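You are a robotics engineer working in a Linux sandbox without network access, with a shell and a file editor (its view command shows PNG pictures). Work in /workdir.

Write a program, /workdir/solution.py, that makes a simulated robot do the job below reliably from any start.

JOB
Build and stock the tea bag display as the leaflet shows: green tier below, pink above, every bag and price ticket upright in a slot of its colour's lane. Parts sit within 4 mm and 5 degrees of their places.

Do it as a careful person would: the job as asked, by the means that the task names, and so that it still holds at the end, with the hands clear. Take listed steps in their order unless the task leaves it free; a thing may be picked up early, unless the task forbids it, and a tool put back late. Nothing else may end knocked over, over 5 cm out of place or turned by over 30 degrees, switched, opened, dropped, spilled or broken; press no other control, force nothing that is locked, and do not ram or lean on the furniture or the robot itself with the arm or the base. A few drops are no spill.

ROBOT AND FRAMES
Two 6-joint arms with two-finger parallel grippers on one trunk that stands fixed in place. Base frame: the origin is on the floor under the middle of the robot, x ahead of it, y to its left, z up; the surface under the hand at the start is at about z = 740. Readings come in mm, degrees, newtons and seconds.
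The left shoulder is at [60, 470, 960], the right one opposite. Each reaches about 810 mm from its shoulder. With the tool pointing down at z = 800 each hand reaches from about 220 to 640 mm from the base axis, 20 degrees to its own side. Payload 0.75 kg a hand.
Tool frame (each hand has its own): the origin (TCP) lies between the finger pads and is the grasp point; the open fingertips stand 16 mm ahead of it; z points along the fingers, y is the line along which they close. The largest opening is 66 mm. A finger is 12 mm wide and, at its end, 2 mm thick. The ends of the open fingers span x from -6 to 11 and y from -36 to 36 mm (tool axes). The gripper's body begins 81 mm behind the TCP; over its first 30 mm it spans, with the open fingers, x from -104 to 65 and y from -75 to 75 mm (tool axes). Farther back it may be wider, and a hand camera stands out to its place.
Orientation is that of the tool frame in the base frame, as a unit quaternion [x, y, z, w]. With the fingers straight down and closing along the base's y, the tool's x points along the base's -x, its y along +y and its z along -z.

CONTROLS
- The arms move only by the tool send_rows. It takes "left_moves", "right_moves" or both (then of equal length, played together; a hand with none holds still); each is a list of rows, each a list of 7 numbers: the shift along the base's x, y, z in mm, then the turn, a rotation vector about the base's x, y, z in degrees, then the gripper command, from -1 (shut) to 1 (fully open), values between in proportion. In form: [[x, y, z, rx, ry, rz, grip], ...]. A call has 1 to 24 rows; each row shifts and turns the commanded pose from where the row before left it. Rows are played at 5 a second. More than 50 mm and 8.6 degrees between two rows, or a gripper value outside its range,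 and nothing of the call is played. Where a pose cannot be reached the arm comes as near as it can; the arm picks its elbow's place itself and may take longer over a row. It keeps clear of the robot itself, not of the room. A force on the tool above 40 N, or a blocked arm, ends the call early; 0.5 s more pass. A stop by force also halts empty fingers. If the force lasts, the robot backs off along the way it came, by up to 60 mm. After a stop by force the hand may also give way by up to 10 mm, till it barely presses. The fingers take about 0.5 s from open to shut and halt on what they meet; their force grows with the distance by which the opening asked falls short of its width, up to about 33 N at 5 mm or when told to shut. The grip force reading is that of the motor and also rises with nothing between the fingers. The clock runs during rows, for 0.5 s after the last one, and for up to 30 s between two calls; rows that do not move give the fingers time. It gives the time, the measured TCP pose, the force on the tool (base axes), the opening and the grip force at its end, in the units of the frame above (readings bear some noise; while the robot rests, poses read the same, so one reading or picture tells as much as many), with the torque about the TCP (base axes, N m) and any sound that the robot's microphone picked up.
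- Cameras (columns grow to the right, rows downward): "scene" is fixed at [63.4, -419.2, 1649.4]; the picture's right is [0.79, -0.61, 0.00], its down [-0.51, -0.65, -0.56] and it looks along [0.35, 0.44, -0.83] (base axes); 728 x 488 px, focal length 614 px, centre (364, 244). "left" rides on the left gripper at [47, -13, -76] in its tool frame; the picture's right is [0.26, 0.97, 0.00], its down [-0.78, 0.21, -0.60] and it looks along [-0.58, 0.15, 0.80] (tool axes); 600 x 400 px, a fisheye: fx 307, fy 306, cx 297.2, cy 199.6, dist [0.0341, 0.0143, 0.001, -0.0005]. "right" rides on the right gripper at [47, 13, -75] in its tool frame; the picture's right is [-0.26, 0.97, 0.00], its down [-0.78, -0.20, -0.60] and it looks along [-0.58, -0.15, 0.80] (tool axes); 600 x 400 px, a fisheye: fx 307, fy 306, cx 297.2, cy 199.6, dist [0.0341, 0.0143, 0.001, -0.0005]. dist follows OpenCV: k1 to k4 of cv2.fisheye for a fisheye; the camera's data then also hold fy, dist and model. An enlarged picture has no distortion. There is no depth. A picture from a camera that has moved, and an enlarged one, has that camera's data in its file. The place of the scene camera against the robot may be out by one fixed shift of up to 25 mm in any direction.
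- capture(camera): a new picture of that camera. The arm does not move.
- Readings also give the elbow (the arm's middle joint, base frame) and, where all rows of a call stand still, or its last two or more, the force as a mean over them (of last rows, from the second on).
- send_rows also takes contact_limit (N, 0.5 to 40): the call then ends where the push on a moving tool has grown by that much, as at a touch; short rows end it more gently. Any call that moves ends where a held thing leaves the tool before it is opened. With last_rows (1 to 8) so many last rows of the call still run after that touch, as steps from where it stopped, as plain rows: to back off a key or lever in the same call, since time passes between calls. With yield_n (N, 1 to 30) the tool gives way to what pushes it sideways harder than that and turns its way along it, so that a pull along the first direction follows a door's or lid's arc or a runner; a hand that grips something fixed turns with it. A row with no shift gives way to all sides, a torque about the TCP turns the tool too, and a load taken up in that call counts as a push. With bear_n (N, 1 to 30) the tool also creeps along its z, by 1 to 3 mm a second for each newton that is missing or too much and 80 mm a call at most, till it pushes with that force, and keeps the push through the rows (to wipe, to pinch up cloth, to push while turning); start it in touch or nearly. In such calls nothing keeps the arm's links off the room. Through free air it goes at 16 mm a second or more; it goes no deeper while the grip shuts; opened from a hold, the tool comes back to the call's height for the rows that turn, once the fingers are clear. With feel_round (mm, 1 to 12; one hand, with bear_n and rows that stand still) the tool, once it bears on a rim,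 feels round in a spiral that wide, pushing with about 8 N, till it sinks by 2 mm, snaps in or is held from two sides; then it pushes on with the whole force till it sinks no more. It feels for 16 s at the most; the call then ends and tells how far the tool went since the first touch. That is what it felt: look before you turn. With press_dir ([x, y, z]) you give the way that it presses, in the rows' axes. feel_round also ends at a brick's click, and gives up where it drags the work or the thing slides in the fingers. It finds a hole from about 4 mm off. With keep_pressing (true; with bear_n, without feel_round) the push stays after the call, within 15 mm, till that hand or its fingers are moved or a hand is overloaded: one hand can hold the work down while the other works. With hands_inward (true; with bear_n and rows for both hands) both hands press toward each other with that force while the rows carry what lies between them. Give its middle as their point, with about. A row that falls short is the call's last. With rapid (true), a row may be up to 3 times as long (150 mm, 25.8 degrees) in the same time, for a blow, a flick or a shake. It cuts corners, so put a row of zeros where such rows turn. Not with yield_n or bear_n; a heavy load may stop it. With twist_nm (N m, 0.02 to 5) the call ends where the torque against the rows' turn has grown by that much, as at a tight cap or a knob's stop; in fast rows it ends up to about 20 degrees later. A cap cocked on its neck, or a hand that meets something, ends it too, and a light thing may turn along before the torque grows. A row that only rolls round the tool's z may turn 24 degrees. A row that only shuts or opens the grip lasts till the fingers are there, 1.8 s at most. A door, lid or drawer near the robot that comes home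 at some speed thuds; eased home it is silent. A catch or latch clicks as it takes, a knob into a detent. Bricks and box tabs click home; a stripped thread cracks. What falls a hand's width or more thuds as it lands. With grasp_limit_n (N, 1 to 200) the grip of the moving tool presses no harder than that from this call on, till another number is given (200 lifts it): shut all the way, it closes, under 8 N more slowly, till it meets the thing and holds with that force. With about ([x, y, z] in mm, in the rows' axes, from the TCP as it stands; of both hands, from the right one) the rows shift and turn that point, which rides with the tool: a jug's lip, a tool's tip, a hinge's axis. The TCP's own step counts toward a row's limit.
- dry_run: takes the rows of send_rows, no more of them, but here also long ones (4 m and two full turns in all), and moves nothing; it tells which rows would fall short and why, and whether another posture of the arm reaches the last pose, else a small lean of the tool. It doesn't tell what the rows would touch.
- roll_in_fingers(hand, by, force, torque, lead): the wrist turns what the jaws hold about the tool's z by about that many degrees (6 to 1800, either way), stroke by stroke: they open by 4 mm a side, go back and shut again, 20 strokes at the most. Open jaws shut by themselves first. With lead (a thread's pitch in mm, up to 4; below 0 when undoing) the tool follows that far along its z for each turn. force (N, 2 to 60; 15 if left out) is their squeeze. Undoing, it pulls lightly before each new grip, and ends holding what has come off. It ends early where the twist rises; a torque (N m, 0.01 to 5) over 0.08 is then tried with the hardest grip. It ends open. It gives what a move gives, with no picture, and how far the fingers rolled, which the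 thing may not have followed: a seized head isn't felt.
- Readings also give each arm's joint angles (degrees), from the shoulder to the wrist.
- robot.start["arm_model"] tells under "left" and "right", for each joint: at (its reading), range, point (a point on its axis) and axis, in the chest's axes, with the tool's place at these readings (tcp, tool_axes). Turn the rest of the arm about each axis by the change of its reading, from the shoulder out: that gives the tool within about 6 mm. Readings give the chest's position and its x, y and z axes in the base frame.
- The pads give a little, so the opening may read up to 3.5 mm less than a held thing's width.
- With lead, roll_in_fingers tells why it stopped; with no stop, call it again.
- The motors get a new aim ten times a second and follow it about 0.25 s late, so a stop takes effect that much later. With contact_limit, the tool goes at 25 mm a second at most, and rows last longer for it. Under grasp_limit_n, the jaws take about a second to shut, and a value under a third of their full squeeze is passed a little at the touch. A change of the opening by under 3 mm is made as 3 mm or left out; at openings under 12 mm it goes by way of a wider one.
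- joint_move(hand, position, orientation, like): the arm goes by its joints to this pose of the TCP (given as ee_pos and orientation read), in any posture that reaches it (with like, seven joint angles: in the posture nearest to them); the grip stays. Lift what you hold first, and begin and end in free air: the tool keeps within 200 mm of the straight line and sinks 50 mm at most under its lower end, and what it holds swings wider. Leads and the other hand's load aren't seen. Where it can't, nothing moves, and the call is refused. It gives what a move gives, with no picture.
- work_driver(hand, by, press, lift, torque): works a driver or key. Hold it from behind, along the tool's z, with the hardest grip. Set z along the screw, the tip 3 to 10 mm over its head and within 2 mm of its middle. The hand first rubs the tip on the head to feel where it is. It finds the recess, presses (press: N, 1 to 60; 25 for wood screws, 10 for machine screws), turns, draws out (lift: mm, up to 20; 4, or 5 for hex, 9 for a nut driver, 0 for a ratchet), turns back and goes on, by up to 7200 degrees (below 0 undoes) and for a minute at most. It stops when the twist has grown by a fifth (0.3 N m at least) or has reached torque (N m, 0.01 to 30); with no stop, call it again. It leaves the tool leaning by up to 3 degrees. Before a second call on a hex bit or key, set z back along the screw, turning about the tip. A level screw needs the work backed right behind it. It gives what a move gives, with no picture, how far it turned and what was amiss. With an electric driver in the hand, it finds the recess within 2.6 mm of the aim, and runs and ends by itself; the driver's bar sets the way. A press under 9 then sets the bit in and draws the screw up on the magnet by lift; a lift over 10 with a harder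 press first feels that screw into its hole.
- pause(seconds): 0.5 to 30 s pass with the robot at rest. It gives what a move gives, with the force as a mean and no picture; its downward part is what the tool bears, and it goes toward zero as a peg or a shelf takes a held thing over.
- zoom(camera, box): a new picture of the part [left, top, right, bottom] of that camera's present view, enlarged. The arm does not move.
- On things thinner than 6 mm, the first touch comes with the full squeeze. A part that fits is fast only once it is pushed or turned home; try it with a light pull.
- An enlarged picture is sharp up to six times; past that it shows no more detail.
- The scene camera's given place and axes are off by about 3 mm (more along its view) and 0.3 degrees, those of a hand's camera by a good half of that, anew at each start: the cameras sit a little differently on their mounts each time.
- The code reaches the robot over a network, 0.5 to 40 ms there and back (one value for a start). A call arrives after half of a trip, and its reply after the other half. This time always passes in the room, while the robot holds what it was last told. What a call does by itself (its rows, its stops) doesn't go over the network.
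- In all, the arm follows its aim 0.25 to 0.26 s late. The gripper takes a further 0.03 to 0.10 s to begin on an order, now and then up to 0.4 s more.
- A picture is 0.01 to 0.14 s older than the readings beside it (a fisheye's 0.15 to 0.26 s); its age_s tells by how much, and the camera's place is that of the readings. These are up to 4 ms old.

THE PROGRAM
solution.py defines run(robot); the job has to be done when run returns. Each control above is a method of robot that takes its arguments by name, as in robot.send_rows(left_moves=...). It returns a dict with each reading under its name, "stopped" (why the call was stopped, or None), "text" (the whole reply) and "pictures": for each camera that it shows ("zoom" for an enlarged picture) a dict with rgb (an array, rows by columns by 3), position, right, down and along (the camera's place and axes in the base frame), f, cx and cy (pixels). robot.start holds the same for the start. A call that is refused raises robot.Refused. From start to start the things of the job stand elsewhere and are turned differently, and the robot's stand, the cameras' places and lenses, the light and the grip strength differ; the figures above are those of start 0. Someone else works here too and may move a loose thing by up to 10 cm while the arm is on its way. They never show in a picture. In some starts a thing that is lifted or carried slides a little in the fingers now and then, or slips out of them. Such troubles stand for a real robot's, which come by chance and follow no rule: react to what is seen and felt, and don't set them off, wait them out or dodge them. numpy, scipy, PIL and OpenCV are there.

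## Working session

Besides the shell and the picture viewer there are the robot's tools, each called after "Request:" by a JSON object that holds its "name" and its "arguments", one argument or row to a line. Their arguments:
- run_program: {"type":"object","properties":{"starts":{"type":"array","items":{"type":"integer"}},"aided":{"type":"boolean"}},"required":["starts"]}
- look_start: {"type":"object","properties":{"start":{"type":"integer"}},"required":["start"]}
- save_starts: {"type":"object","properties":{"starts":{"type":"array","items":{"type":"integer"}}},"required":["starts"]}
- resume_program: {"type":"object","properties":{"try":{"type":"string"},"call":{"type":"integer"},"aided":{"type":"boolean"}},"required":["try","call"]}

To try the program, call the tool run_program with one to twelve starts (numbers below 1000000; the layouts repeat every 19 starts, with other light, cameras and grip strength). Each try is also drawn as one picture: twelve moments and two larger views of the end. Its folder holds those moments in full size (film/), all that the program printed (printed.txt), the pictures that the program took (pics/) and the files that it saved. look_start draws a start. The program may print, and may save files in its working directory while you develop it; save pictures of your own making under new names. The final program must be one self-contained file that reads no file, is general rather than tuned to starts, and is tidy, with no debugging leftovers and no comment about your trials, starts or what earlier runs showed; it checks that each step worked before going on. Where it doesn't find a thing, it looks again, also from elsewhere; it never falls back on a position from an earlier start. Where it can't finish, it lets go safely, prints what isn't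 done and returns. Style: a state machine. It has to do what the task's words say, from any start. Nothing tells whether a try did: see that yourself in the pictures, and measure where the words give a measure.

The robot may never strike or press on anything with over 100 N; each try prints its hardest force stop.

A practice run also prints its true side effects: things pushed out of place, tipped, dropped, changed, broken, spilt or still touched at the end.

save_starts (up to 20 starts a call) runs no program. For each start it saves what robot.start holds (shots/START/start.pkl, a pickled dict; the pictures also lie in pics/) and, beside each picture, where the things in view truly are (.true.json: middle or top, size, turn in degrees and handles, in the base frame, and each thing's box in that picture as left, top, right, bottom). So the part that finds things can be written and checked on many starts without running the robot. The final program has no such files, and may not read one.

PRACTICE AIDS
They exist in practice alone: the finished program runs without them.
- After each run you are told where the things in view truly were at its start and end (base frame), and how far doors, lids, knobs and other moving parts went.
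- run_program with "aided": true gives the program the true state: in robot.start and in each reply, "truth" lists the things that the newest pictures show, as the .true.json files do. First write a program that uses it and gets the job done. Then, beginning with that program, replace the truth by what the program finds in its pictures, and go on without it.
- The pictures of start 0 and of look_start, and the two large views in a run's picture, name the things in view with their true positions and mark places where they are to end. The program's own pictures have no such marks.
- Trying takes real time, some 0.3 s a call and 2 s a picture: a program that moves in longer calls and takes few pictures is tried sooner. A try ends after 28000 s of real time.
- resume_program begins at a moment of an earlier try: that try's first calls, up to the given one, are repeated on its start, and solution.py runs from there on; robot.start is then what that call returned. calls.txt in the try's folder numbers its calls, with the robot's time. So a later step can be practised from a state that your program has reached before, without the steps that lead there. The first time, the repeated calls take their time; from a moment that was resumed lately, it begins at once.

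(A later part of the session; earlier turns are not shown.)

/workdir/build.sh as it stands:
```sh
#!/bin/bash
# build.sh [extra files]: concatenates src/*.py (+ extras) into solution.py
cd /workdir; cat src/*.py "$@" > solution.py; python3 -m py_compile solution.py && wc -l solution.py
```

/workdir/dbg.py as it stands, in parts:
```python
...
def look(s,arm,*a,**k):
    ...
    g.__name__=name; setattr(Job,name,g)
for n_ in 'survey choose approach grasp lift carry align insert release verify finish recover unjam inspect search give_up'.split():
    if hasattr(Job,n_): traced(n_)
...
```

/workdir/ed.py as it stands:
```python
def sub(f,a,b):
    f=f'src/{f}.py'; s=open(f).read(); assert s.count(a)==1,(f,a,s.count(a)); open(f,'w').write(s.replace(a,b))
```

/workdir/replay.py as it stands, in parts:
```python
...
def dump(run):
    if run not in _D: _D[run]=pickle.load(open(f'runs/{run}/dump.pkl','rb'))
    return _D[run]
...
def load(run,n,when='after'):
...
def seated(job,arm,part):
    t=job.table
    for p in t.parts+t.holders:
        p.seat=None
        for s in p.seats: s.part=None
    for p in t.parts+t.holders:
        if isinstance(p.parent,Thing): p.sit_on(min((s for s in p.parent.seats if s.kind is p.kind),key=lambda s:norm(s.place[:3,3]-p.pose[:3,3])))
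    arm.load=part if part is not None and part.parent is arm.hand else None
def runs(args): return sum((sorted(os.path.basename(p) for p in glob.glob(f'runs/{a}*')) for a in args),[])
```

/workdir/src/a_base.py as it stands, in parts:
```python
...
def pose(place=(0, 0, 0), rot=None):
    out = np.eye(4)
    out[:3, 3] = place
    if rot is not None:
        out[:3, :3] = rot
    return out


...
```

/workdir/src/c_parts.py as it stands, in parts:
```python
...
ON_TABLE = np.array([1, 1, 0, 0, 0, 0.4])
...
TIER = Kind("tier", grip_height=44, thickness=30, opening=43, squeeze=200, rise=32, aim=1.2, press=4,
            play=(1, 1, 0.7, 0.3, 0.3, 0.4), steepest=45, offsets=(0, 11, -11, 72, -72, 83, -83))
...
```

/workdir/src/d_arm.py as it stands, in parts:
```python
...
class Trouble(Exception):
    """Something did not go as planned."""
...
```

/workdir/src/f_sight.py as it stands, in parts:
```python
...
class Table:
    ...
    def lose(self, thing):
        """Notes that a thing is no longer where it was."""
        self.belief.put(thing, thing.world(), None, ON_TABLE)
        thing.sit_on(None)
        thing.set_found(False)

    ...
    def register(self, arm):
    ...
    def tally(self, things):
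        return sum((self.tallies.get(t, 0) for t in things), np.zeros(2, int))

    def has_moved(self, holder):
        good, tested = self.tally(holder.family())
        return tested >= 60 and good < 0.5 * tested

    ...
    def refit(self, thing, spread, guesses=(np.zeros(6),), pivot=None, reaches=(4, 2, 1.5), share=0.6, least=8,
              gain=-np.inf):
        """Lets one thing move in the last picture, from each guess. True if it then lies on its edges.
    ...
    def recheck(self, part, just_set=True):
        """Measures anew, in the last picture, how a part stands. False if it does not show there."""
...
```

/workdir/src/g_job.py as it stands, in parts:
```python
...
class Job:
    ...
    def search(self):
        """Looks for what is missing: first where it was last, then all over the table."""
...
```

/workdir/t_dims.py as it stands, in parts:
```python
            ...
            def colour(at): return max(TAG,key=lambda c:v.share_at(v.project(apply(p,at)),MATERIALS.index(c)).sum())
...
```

View /workdir/m.png

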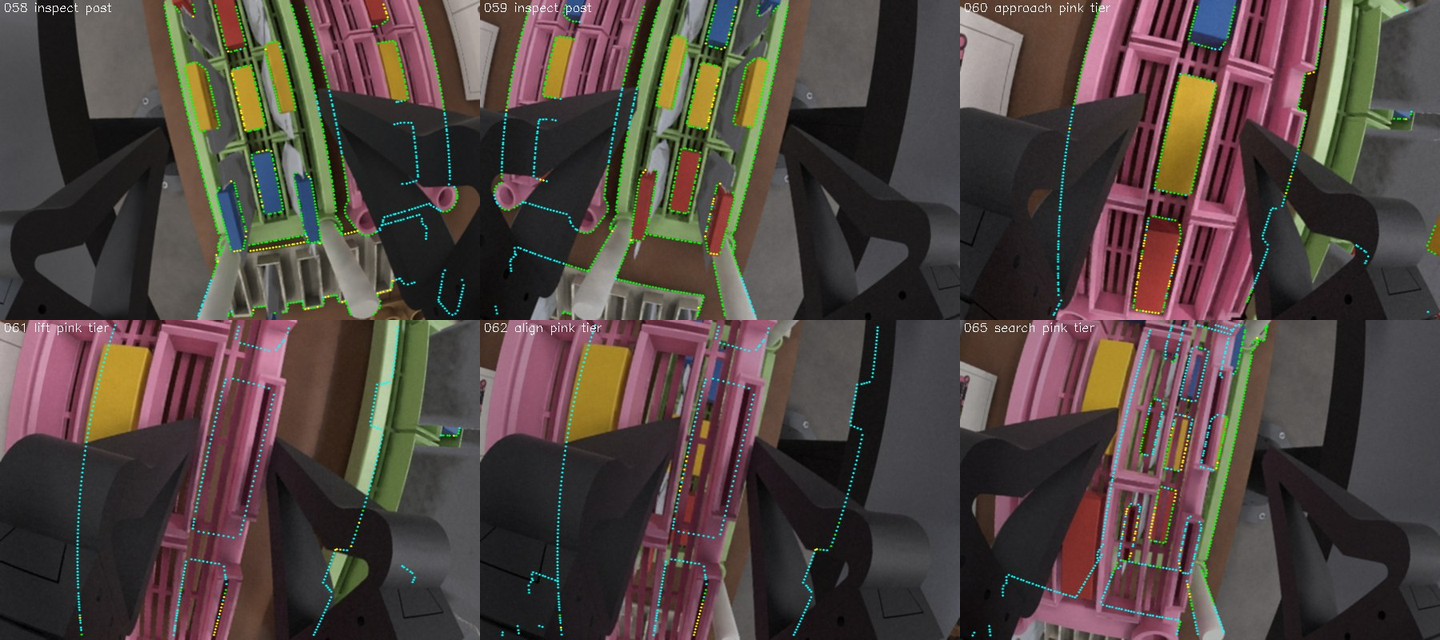

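```bash
cd /workdir && cat > t_tier.py <<'E'
from replay import *
rng=np.random.default_rng(0)
A,Lf,M,ML=[],[],[],[]
for run in runs(sys.argv[1:]):
  for n,L in enumerate(dump(run)['looks']):
    if L['state'] not in('approach','lift') or 'tier' not in L['names'][L['part']]: continue
    for k in range(2):
        job,arm,part=load(run,n,'before'); seated(job,arm,part); t=job.table; d=rng.uniform(15,100)*rng.choice([-1,1])*k
        part.pose=part.pose@pose((rng.uniform(-4,4)*k,d,0)); t.register(arm)
        if L['state']=='approach' : t.recheck(part,False)
        g,w=t.tally([part]); ((A,M) if L['state']=='approach' else (Lf,ML))[k].append((round(float(g/max(w,1)),2),int(w),f'{run[1:3]}_{run[9:]}:{n}{part.colour[0]}' if k==0 else round(d)))
print(len(A),'appr',sorted(A)[:12]); print('moved',sorted(M)[::-1][:12]); print('lift',sorted(Lf)[:14]); print('moved',sorted(ML)[::-1][:12])
E
(timeout 570 ./py t_tier.py 021 > a.txt & timeout 570 ./py t_tier.py 022 > b.txt; wait); cat a.txt b.txt
```

```text
50 appr [(0.08, 266, '21_53:12g'), (0.7, 264, '21_57:70p'), (0.71, 338, '21_61:10p'), (0.72, 254, '21_67:64p'), (0.72, 302, '21_71:21p'), (0.73, 298, '21_67:10p'), (0.73, 305, '21_53:10p'), (0.73, 312, '21_58:10p'), (0.74, 309, '21_62:31p'), (0.74, 326, '21_61:65p'), (0.77, 245, '21_71:75p'), (0.77, 266, '21_66:14g')]
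moved [(0.86, 331, 25), (0.82, 316, -18), (0.78, 317, 15), (0.76, 268, -17), (0.73, 301, -16), (0.67, 236, 21), (0.57, 307, -29), (0.5, 305, 26), (0.48, 313, -29), (0.46, 316, -22), (0.41, 127, 97), (0.37, 287, 37)]
lift [(0.56, 194, '21_69:13g'), (0.58, 192, '21_60:13g'), (0.6, 307, '21_61:11p'), (0.61, 183, '21_55:13g'), (0.61, 303, '21_67:11p'), (0.63, 204, '21_66:15g'), (0.63, 319, '21_62:82p'), (0.64, 170, '21_61:13g'), (0.65, 269, '21_64:19p'), (0.66, 195, '21_57:13g'), (0.66, 197, '21_64:13g'), (0.66, 246, '21_57:19p'), (0.66, 252, '21_60:20p'), (0.66, 258, '21_62:32p')]
moved [(0.49, 271, -20), (0.47, 202, 27), (0.44, 287, -22), (0.43, 255, -16), (0.42, 265, 24), (0.34, 302, -37), (0.34, 210, 34), (0.33, 239, 88), (0.32, 173, 31), (0.31, 262, -21), (0.3, 335, -32), (0.3, 246, -82)]
44 appr [(0.72, 245, '22_90:82p'), (0.72, 246, '22_89:65p'), (0.73, 292, '22_87:60p'), (0.74, 263, '22_85:69p'), (0.74, 305, '22_90:32p'), (0.74, 317, '22_85:18p'), (0.74, 334, '22_86:10p'), (0.75, 302, '22_91:10p'), (0.75, 332, '22_84:14p'), (0.76, 305, '22_94:10p'), (0.76, 319, '22_93:18p'), (0.76, 320, '22_84:64p')]
moved [(0.87, 287, -16), (0.84, 214, -18), (0.77, 310, 27), (0.65, 327, -16), (0.65, 311, -20), (0.55, 200, 23), (0.5, 321, 24), (0.46, 267, 31), (0.46, 254, -30), (0.41, 263, 21), (0.37, 260, 34), (0.35, 223, -59)]
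lift [(0.05, 255, '22_87:61p'), (0.54, 186, '22_84:17g'), (0.56, 310, '22_99:11p'), (0.58, 193, '22_88:13g'), (0.59, 258, '22_85:19p'), (0.62, 197, '22_85:13g'), (0.62, 302, '22_85:11p'), (0.62, 318, '22_99:66p'), (0.63, 202, '22_93:13g'), (0.63, 281, '22_88:11p'), (0.63, 282, '22_84:65p'), (0.64, 196, '22_94:13g'), (0.64, 198, '22_91:13g'), (0.64, 288, '22_85:70p')]
moved [(0.59, 319, 15), (0.49, 285, -17), (0.49, 195, -32), (0.46, 188, 26), (0.45, 296, -21), (0.38, 248, -29), (0.34, 271, -22), (0.34, 211, 25), (0.33, 254, -18), (0.33, 205, -29), (0.33, 201, -52), (0.33, 199, 40)]
```

```bash
cd /workdir && python3 - <<'E'
from ed import sub
sub('g_job','''        self.inspected.discard(self.step)
        return self.lift
''','''        self.inspected.discard(self.step)
        return self.check_grip if kind is TIER else self.lift
''')
sub('g_job','''    def lift(self):
''','''    def check_grip(self):
        """A tier stands loose, so it may have been moved at the last moment."""
        arm, part = self.task.arm, self.task.part
        self.table.look(arm)
        if self.table.has_moved(part):
            arm.load = None
            self.table.lose(part)
            raise Trouble(f"the {part} is not in the fingers as it should be")
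        return self.lift

    def lift(self):
''')
sub('f_sight','return tested >= 60 and good < 0.5 * tested','return tested >= 60 and good < 0.45 * tested')
sub('f_sight','return self.refit(part, ON_TABLE * 3, reaches=self.WIDE, share=0.45)','return self.refit(part, ON_TABLE * 3, reaches=self.WIDE, share=0.55)')
E
sed -i "s/'survey choose approach grasp lift/'survey choose approach grasp check_grip turn_back lift/" dbg.py; sed -n '/def recover/,/def turn_back/p' src/g_job.py; cat > t_ver.py <<'E'
import re,glob
R=[]
for f in glob.glob('runs/02*/log.txt'):
    st=None;task=''
    for l in open(f):
        if l.startswith('TASK'): task=l.split(' from')[0]
        m=re.match(r'  (\w+) c\d+',l)
        if m: st=m[1]
        if st=='verify' and l.startswith('   look') and 'tier' in task:
            a=re.search(r'part \[ *(\d+) +(\d+)\]',l); R.append((round(int(a[1])/max(int(a[2]),1),2),int(a[2]),f.split('/')[1][1:],l.split()[1],task[5:]))
print(len(R),sorted(R)[:10])
E
python3 t_ver.py
```

```text
    def recover(self):
        """Finds out what the hands still hold, and goes on from there."""
        reply, task, self.second_leg = self.robot.pause(seconds=1), self.task, None
        for arm in self.arms:
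            arm.take(reply)
            if arm.load is not None and not arm.holds(arm.load):
                self.table.lose(arm.load)
                arm.load = None
        if self.waiting and self.waiting.arm.load is None:
            self.waiting = None
        if task is None:
            return self.choose
        self.task = task if task.arm.load else None
        if task.arm.load is None:
            task.arm.set_opening(task.part.opening)
        self.back_off(task.arm)
        if self.task is None or task is self.waiting:
            return self.choose
        task.setbacks, task.jams = task.setbacks + 1 + (task.jams > 0), 0
        if task.setbacks > 1 and task.origin is not None:
            return self.turn_back
        return self.carry if task.seat.holder is None or task.seat.holder.found else self.give_up

    def turn_back(self):
156 [(0.14, 295, '22_start87', '64', 'left pink tier'), (0.58, 278, '21_start58', '17', 'right green tier'), (0.63, 258, '22_start94', '17', 'right green tier'), (0.67, 236, '21_start61', '15', 'right green tier'), (0.67, 284, '20_start43', '24', 'left pink tier'), (0.68, 311, '20_start38', '74', 'left pink tier'), (0.68, 312, '20_start49', '65', 'left pink tier'), (0.69, 310, '21_start71', '79', 'left pink tier'), (0.7, 238, '21_start60', '15', 'right green tier'), (0.7, 294, '21_start57', '74', 'left pink tier')]
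```

```bash
cd /workdir && ./build.sh dbg.py && wc -l solution.py src/*.py && python3 -c "import ast;ast.parse(open('solution.py').read())" && cat src/g_job.py
```

```text
2023 solution.py
  2023 solution.py
    75 src/a_base.py
   465 src/b_vision.py
   241 src/c_parts.py
   251 src/d_arm.py
   162 src/e_plan.py
   212 src/f_sight.py
   505 src/g_job.py
  3934 total


# ---------------------------------------------------------------- the job

@dataclass(eq=False)
class Task:
    """One part's way to one seat. The turns are those of the part's frame at either end."""

    arm: Arm
    part: Thing
    seat: Seat
    grip: Grip
    turns: tuple
    cost: float
    origin: Seat
    jams: int = 0
    setbacks: int = 0


class Costs:
    """What the grips cost at each place, worked out when first asked for."""

    RELAY = 9.0

    def __init__(self, table, arms, failures):
        self.table, self.arms, self.failures = table, arms, failures

    @functools.cache
    def at(self, arm, spot, careful, part):
        if not careful:
            return grip_costs(arm, spot)
        without = [part] + ([spot.part] if isinstance(spot, Seat) else [])
        return grip_costs(arm, spot, self.table.things(without))

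    def direct(self, part, seat, careful=(True, True), source=None, arms=None):
        tasks = []
        for arm in arms or self.arms:
            ends = [self.at(arm, spot, care, part if care else None) for spot, care in zip((source or part, seat), careful)]
            grips = grips_for(part.kind)
            failed = [task.grip for task in self.failures if task.arm is arm and task.seat is seat]
            total = ends[0][0] + ends[1][0] + [grip.cost() + 4 * (len(failed) + failed.count(grip)) for grip in grips]
            i = int(total.argmin())
            tasks.append(Task(arm, part, seat, grips[i], (ends[0][1][i], ends[1][1][i]), total[i], part.seat))
        return min(tasks, key=lambda task: task.cost)

    def route(self, part, seat, careful=(True, True)):
        """The cost of the best way and its first leg: direct, or by a free seat that both hands reach."""
        task = self.direct(part, seat, careful)
        best = (task.cost, task)
        for relay in seat.holder.seats if task.cost > self.RELAY else ():
            if relay.kind is seat.kind and relay.part is None and relay is not seat:
                first = self.direct(part, relay, careful)
                cost = first.cost + self.RELAY + self.direct(part, seat, careful[1:] * 2, relay).cost
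                best = min(best, (cost, first), key=lambda way: way[0])
        return best


class Job:
    """The state machine. Each state does one step, checks it and returns the next state."""

    OVERVIEWS = [(420, 130), (520, 190), (460, 340), (530, 440), (450, 520), (340, 230), (490, 90), (560, 300), (480, 600), (350, 420)]
    HOVERS = (15, 11, 8)
    PUSHED = (0, 1, 1, 1.5, 0, 0)
    PATIENCE = 12
    INSPECTIONS = {1: ("green", 0), 4: ("pink", -50)}
    NUDGES = np.array([(0, 0, 0), (0, 0, 0), (0, 1.5, 0), (0, -1.5, 0), (1.5, 0, 0), (-1.5, 0, 0)])

    def __init__(self, robot):
        self.robot, self.table = robot, Table()
        self.belief = self.table.belief
        self.arms = [Arm(robot, side, self.belief) for side in HANDS]
        self.away, self.inspected, self.failures = set(), set(), []
        self.step, self.setbacks, self.given_up = 0, 0, False
        self.task = self.waiting = self.second_leg = None
        self.front = self.back = self.stack = None

    def run(self, state):
        while state is not None:
            try:
                state = state()
            except (Trouble, self.robot.Refused) as trouble:
                print(f"Setback: {trouble}")
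                self.setbacks += 1
                state = self.recover if self.setbacks <= self.PATIENCE else None if self.given_up else self.give_up
        self.report()

    # ------------------------------------------------------------ moving about

    def rest_pose(self, arm):
        return pose((270, arm.outward * 500, 1080)) @ Grip(22, True, 0).in_part(TIER, arm)

    def travel(self, arm, goal):
        """Takes the tool, with its load, to a pose; the other arm makes room first."""
        for other in self.away - {arm}:
            self.rest(other)
        self.away.add(arm)
        arm.sync()
        points, load = hand_points(arm.opening), arm.load.family() if arm.load else []
        if load:
            outline = hull_points(arm.load)
            points = np.vstack([points, apply(arm.load.pose, outline - UP * 6 * (outline[:, 2:] < 1))])
        arm.follow(find_route(arm, goal, points, self.table.things(load)), 30 if load else 42)

    def rest(self, arm):
        self.travel(arm, self.rest_pose(arm))
        self.away.remove(arm)

    def viewpoint(self, arm, goals):
        """Looks from the first of these poses that is in reach and clear of everything."""
        for goal in goals:
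            joints = arm.joints_for(goal)
            if arm.link.slack(joints) > 2 and clearances(arm, [joints], hand_points(66), self.table.things())[0] > 12:
                self.travel(arm, goal)
                arm.set_opening(66)
                self.table.look(arm)
                return True
        return False

    def overview(self, arm, x, y, heights=(1000, 970, 940, 910, 1050)):
        if self.viewpoint(arm, [pose((x, y, z)) @ Grip(32, True, 0).in_part(TIER, arm) for z in heights]):
            for thing in self.table.missing():
                if self.table.find(thing) and thing.seat is not None:
                    self.judge(thing.seat)

    def back_off(self, arm):
        """Takes the tool straight up, as far as it can go."""
        for rise in (35, 25, 15):
            if arm.line(arm.tool(), shifted(arm.tool(), UP * rise)) is not None:
                return arm.move(shifted(arm.tool(), UP * rise))

    # ------------------------------------------------------------ states: what to do

    def survey(self):
        for arm in self.arms:
            arm.jump(arm.joints_for(self.rest_pose(arm)))
        for arm in self.arms:
            for x, y in self.OVERVIEWS[:5]:
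                self.overview(arm, x, arm.outward * y)
        return self.choose

    def search(self):
        """Looks for what is missing: first where it was last, then all over the table."""
        thing = self.table.missing()[0]
        x, y = thing.place()[:2]
        free = sorted((arm for arm in self.arms if arm.load is None), key=lambda arm: -arm.outward * y)
        near = [(arm, x + ahead, y + arm.outward * aside, (910, 940, 970, 1000, 1050))
                for arm in free for ahead, aside in ((0, 20), (-70, 80), (60, 80), (0, -60)) if x > 0]
        far = [(arm, x, arm.outward * y) for arm in free for x, y in self.OVERVIEWS[::-1]]
        for spot in near + far:
            self.overview(*spot)
            if thing.found:
                return self.choose
        print(f"The {thing} was not found.")
        return self.give_up

    def stages(self):
        """The seats to fill, step by step as on the leaflet."""
        green, pink = self.table.green, self.table.pink
        steps = [(green, BAG), (green, POST), (green, TIER), (pink, BAG), (pink, TICKET)]
        return [[seat for seat in tier.seats if seat.kind is kind] for tier, kind in steps]

    def choose(self):
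        if self.table.missing():
            return self.search
        if self.front is None:
            self.lay_out()
        built = all(seat.filled() for seat in self.stages()[1])
        if not self.front.filled() or not (self.back.filled() or built):
            return self.choose_swap
        for step, seats in enumerate(self.stages()):
            if not all(seat.filled() for seat in seats):
                self.step = step
                self.task = self.next_task([seat for seat in seats if not seat.filled()])
                return self.approach
            if step in self.INSPECTIONS and step not in self.inspected:
                self.inspected.add(step)
                return functools.partial(self.inspect, *self.INSPECTIONS[step])
        return self.finish

    def lay_out(self):
        """The display is built where the pink tier lies, in reach of both arms; that one waits behind."""
        table = self.table
        table.leaflet.pose, table.leaflet.found = pose(table.green.place() + (88, 0, 0)), True
        x = table.pink.place()[0]

        def free_place(x, wanted):
            outline = hull_points(table.green)
            outline = outline[outline[:, 2] > 10]
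            for y in sorted(np.arange(-150, 151, 3) + table.pink.place()[1], key=lambda y: abs(y - wanted)):
                points = outline + (x, y, TABLE_Z + 20) - UP * 10
                if distances([t for store in table.stores for t in store.family()], points).min() > 13:
                    return flat_pose(x, y, TABLE_Z, 0)
            raise Trouble("no room for the tiers")

        self.front = Seat(None, TIER, free_place(x, 0), 0, TIER.opening, "green")
        self.back = Seat(None, TIER, free_place(x + 144, 0), 0, TIER.opening, "pink")
        self.stack = Seat(None, TIER, shifted(self.front.place, UP * 40), 0, TIER.opening, "pink")

    def choose_swap(self):
        """One hand holds the pink tier aside while the other brings the green one to the front."""
        table, costs = self.table, Costs(self.table, self.arms, self.failures)
        if len(table.green.family()) > 1 and not self.front.filled():
            self.front.place = table.green.world()
            table.green.sit_on(self.front)
            self.judge(self.front)
            return self.choose
        if self.waiting and self.front.filled():
            self.task, self.waiting = self.waiting, None
            return self.carry
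        if self.waiting:
            self.rest(self.waiting.arm)
            free = [arm for arm in self.arms if arm is not self.waiting.arm]
            self.task = costs.direct(table.green, self.front, arms=free)
        elif self.front.filled():
            self.task = costs.direct(table.pink, self.back)
        elif self.back.filled():
            self.task = costs.direct(table.green, self.front)
        else:
            ways = []
            for one, other in (self.arms, self.arms[::-1]):
                rest = costs.direct(table.green, self.front, (True, False), arms=[other]).cost
                direct, by_stack = (costs.direct(table.pink, seat, (True, False), arms=[one])
                                    for seat in (self.back, self.stack))
                onward = costs.direct(table.pink, self.back, (False, False), self.stack).cost
                ways += [(rest + direct.cost, direct), (rest + by_stack.cost + onward, by_stack)]
            self.task = self.waiting = min(ways, key=lambda way: way[0])[1]
        return self.approach

    def next_task(self, seats):
        costs, kind = Costs(self.table, self.arms, self.failures), seats[0].kind
        if self.second_leg:
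            (part, seat), self.second_leg = self.second_leg, None
            return costs.direct(part, seat)
        for seat in seats:
            if seat.part is not None and seat.suits(seat.part):
                return costs.direct(seat.part, seat)
        every = [seat for stage in self.stages() for seat in stage]
        later = [seat for seat in every if seat.kind is kind and not seat.filled()]
        parts = [p for p in self.table.parts + [self.table.pink] if p.kind is kind and not (p.seat in every and p.seat.filled())]
        table = np.array([[min(costs.route(part, seat, (seat in seats, False))[0], 1e3) if seat.suits(part) else 1e6
                           for seat in later] for part in parts])
        pairs = [(parts[i], later[j]) for i, j in zip(*linear_sum_assignment(table)) if later[j] in seats]
        ways = [(*costs.route(part, seat), seat) for part, seat in pairs if seat.part is None]

        def urgency(way):
            cost, task, seat = way
            upright = lean_of(task.turns[0]) < 1
            return (np.isfinite(cost), task.seat is not seat, seat.place[0, 3], upright, task.grip.tilt > 34,
                    task.arm in self.away, cost)

        cost, task, seat = max(ways, key=urgency)
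        if task.seat is not seat:
            self.second_leg = (task.part, seat)
        return task

    # ------------------------------------------------------------ states: one part's way

    def grasp_pose(self, above=0.0):
        task = self.task
        return task.part.stance() @ task.turns[0] @ pose(UP * above) @ task.grip.in_part(task.part.kind, task.arm)

    def seated_pose(self, above=0.0, twist=0.0):
        """The tool's pose that holds the part so far above its seat."""
        task = self.task
        place = task.seat.world() @ pose(self.NUDGES[task.jams] + UP * above, spin("z", twist)) @ task.turns[1]
        return place @ inverse(task.part.pose)

    def hover_pose(self):
        """The tool's pose that holds the part clear above its seat, as high as the arm reaches."""
        arm, depth = self.task.arm, self.task.seat.depth
        poses = [self.seated_pose(depth + hover) for hover in self.HOVERS]
        return next((p for p in poses if arm.link.slack(arm.joints_for(p)) > 0.9), poses[-1])

    def approach(self):
        arm, part = self.task.arm, self.task.part
        if not np.isfinite(self.task.cost):
            raise Trouble(f"the {part} or its place is out of reach")
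        arm.set_opening(part.opening)
        self.travel(arm, self.grasp_pose(part.kind.rise))
        self.table.look(arm)
        if not self.table.recheck(part, just_set=False):
            holder = part.parent
            self.table.lose(holder if holder and not agrees(self.table.tally(holder.family()), 0.4) else part)
            raise Trouble(f"the {part} is not where it was")
        if part.seat is self.task.seat and part.seat.holds_well():
            part.checked = True
            return self.choose
        return self.grasp

    def grasp(self):
        arm, part = self.task.arm, self.task.part
        kind = part.kind
        arm.settle(self.grasp_pose(kind.rise), within=2.5)
        if part.opening < kind.opening:
            self.straddle()
        else:
            arm.settle(self.grasp_pose(), within=1.5)
        arm.shut(kind.squeeze)
        if not arm.holds(part):
            if part.parent is not None:
                self.table.assume_seated(part, part.seat)
            raise Trouble(f"the fingers missed the {part}")
        ideal = self.task.grip.in_part(kind, arm)
        off = inverse(ideal) @ inverse(self.grasp_pose() @ inverse(ideal)) @ arm.tool()
        slip = np.r_[off[:3, 3], rotvec(off[:3, :3])] * (1, 0, 1, 0, 1, 0)
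        held = ideal @ pose(slip[:3], from_rotvec(slip[3:]))
        self.belief.put(part, inverse(held), arm.hand, (0.2, 0.5, 0.5, 0.5, 0.3, 0.3), ideal[:3, 3])
        part.sit_on(None)
        arm.load = part
        self.inspected.discard(self.step)
        return self.check_grip if kind is TIER else self.lift

    def straddle(self):
        """With little room to open, the fingers go over the part's top edge and then draw it upright."""
        part = self.task.part
        top = UP * part.hull.high[2]
        edge = apply(part.world(), top) - apply(part.stance(), top)
        for above, aside in ((19, 1), (9, 1), (6, 0)):
            self.task.arm.settle(shifted(self.grasp_pose(above), edge * aside), within=0.9)

    def check_grip(self):
        """A tier stands loose, so it may have been moved at the last moment."""
        arm, part = self.task.arm, self.task.part
        self.table.look(arm)
        if self.table.has_moved(part):
            arm.load = None
            self.table.lose(part)
            raise Trouble(f"the {part} is not in the fingers as it should be")
        return self.lift

    def lift(self):
        arm, part = self.task.arm, self.task.part
        arm.move(shifted(arm.tool(), UP * part.kind.rise), 10)
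        self.table.look(arm)
        return self.choose if self.task is self.waiting else self.carry

    def carry(self):
        self.travel(self.task.arm, self.hover_pose())
        return self.align

    def offset(self):
        """Where the foot of the held part is, from its seat."""
        return self.task.part.place() - self.task.seat.world()[:3, 3]

    def align(self):
        arm, part, seat = self.task.arm, self.task.part, self.task.seat
        for _ in range(3):
            self.table.look(arm)
            if seat.holder is not None:
                self.confirm(seat.holder.root())
            off = norm(self.offset()[:2])
            arm.settle(self.seated_pose(seat.depth + 5), part.pose[:3, 3], part.kind.aim if seat.depth else 3)
            if off < 4:
                break
        return self.insert

    def confirm(self, holder):
        if self.table.has_moved(holder):
            self.table.lose(holder)
            self.table.find(holder)
            self.task.setbacks += 1
            raise Trouble(f"the {holder} is not where it was")

    def insert(self):
        arm, part, seat = self.task.arm, self.task.part, self.task.seat
        floor = -part.kind.press
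        for _ in range(4):
            before = self.offset()[2]
            aim = max(before - 12, floor)
            arm.move(self.seated_pose(aim, part.kind.twist * (aim == floor)), 5, free=False)
            if aim == floor or before - self.offset()[2] < 3:
                break
        if part.kind is TIER and seat.depth:
            self.belief.loosen(part, self.PUSHED, UP * part.kind.grip_height)
            self.table.look(arm)
        feet = [(0, side * part.hull.high[1] * 0.9, 0) for side in (1, -1)]
        if apply(inverse(seat.world()) @ part.world(), feet)[:, 2].max() > (0.62 * seat.depth or 12):
            return self.unjam
        if floor > 0:
            arm.settle(self.seated_pose(max(floor, self.offset()[2] - 3)), part.pose[:3, 3], part.kind.aim)
        return self.release

    def unjam(self):
        task = self.task
        task.arm.move(self.hover_pose())
        if task.jams + 1 == len(self.NUDGES):
            raise Trouble(f"the {task.part} does not go in")
        task.jams += 1
        self.belief.loosen(task.part, self.PUSHED, UP * task.part.kind.grip_height)
        self.belief.loosen(task.seat.holder or self.table.green, ON_TABLE)
        return self.align

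    def release(self):
        arm, part, seat = self.task.arm, self.task.part, self.task.seat
        aside = np.clip(self.offset() * (1, 1, 0), -3, 3) * (part.kind is BAG)
        arm.load = None
        part.sit_on(seat)
        spread = ON_TABLE * 3 if seat.holder is None else np.multiply(part.kind.play, 0.5)
        self.belief.put(part, shifted(seat.place, aside), seat.holder, spread)
        arm.set_opening(seat.opening)
        arm.move(shifted(arm.tool(), UP * part.kind.rise), 12)
        return self.verify

    def verify(self):
        arm, part, seat = self.task.arm, self.task.part, self.task.seat
        self.table.look(arm)
        if self.table.recheck(part):
            self.judge(seat)
        else:
            self.table.lose(part)
        return self.choose

    def judge(self, seat):
        part = seat.part
        part.checked = seat.holds_well() or part.redone >= 4
        part.redone += not part.checked

    def inspect(self, colour, x):
        """Looks over a stocked tier with both hands; what is out of place gets set again."""
        tier = getattr(self.table, colour)
        for arm in sorted(self.arms, key=lambda arm: arm not in self.away):
            goals = [tier.world() @ pose((x, arm.outward * y, 180 - TIER.grip_height)) @ Grip(tilt, True, 0).in_part(TIER, arm)
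                     for y in (30, 70, 110) for tilt in (28, 36, 44)]
            for seat in tier.seats if self.viewpoint(arm, goals) else ():
                if seat.filled() and self.table.tally([seat.part])[1] >= 18:
                    if self.table.recheck(seat.part):
                        self.judge(seat)
                    elif not agrees(self.table.tally([seat.part]), 0.25, 0):
                        self.table.lose(seat.part)
        return self.choose

    # ------------------------------------------------------------ states: trouble, and the end

    def recover(self):
        """Finds out what the hands still hold, and goes on from there."""
        reply, task, self.second_leg = self.robot.pause(seconds=1), self.task, None
        for arm in self.arms:
            arm.take(reply)
            if arm.load is not None and not arm.holds(arm.load):
                self.table.lose(arm.load)
                arm.load = None
        if self.waiting and self.waiting.arm.load is None:
            self.waiting = None
        if task is None:
            return self.choose
        self.task = task if task.arm.load else None
        if task.arm.load is None:
            task.arm.set_opening(task.part.opening)
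        self.back_off(task.arm)
        if self.task is None or task is self.waiting:
            return self.choose
        task.setbacks, task.jams = task.setbacks + 1 + (task.jams > 0), 0
        if task.setbacks > 1 and task.origin is not None:
            return self.turn_back
        return self.carry if task.seat.holder is None or task.seat.holder.found else self.give_up

    def turn_back(self):
        """Returns the part to where it came from, to look things over and grip it anew."""
        task = self.task
        self.failures.append(replace(task))
        task.seat, task.origin, task.turns = task.origin, None, task.turns[:1] * 2
        self.inspected.clear()
        return self.carry

    def give_up(self):
        """Sets down what the hands hold, and takes them away."""
        self.given_up = True
        for task in (self.task, self.waiting):
            if task is not None and task.arm.load is not None:
                self.set_down(task.arm)
        return self.finish

    def set_down(self, arm):
        part = arm.load
        outline, things = apply(part.world(), hull_points(part)), self.table.things(part.family())
        down = TABLE_Z + 1 - outline[:, 2].min()
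        shifts = [np.array([x, y, down]) for x in range(-400, 401, 20) for y in range(-500, 501, 20)]
        for shift in sorted(shifts, key=norm):
            goal, points = shifted(arm.tool(), shift), outline + shift + UP * 15
            if (abs(points[:, 0].mean() - self.front.place[0, 3] - 100) < 110
                    and arm.line(shifted(goal, UP * 30), goal) is not None
                    and distances(things, np.vstack([points, apply(goal, hand_points(66))])).min() > 10):
                self.travel(arm, shifted(goal, UP * 30))
                arm.move(goal, 5, free=False)
                break
        arm.load = None
        arm.set_opening(part.kind.opening)
        self.table.lose(part)
        self.back_off(arm)

    def finish(self):
        for arm in list(self.away):
            self.rest(arm)

    def report(self):
        names = ("green tier's bags", "posts", "pink tier on the posts", "pink tier's bags", "price tickets")
        counts = [(name, sum(seat.filled() and seat.holds_well() for seat in seats), len(seats))
                  for name, seats in zip(names, self.stages())]
        undone = [f"{name} ({done} of {count} in place)" for name, done, count in counts if done < count]
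        print("Not done: " + "; ".join(undone) if undone else "The display is built and stocked.")


def run(robot):
    job = Job(robot)
    job.run(job.survey)
```

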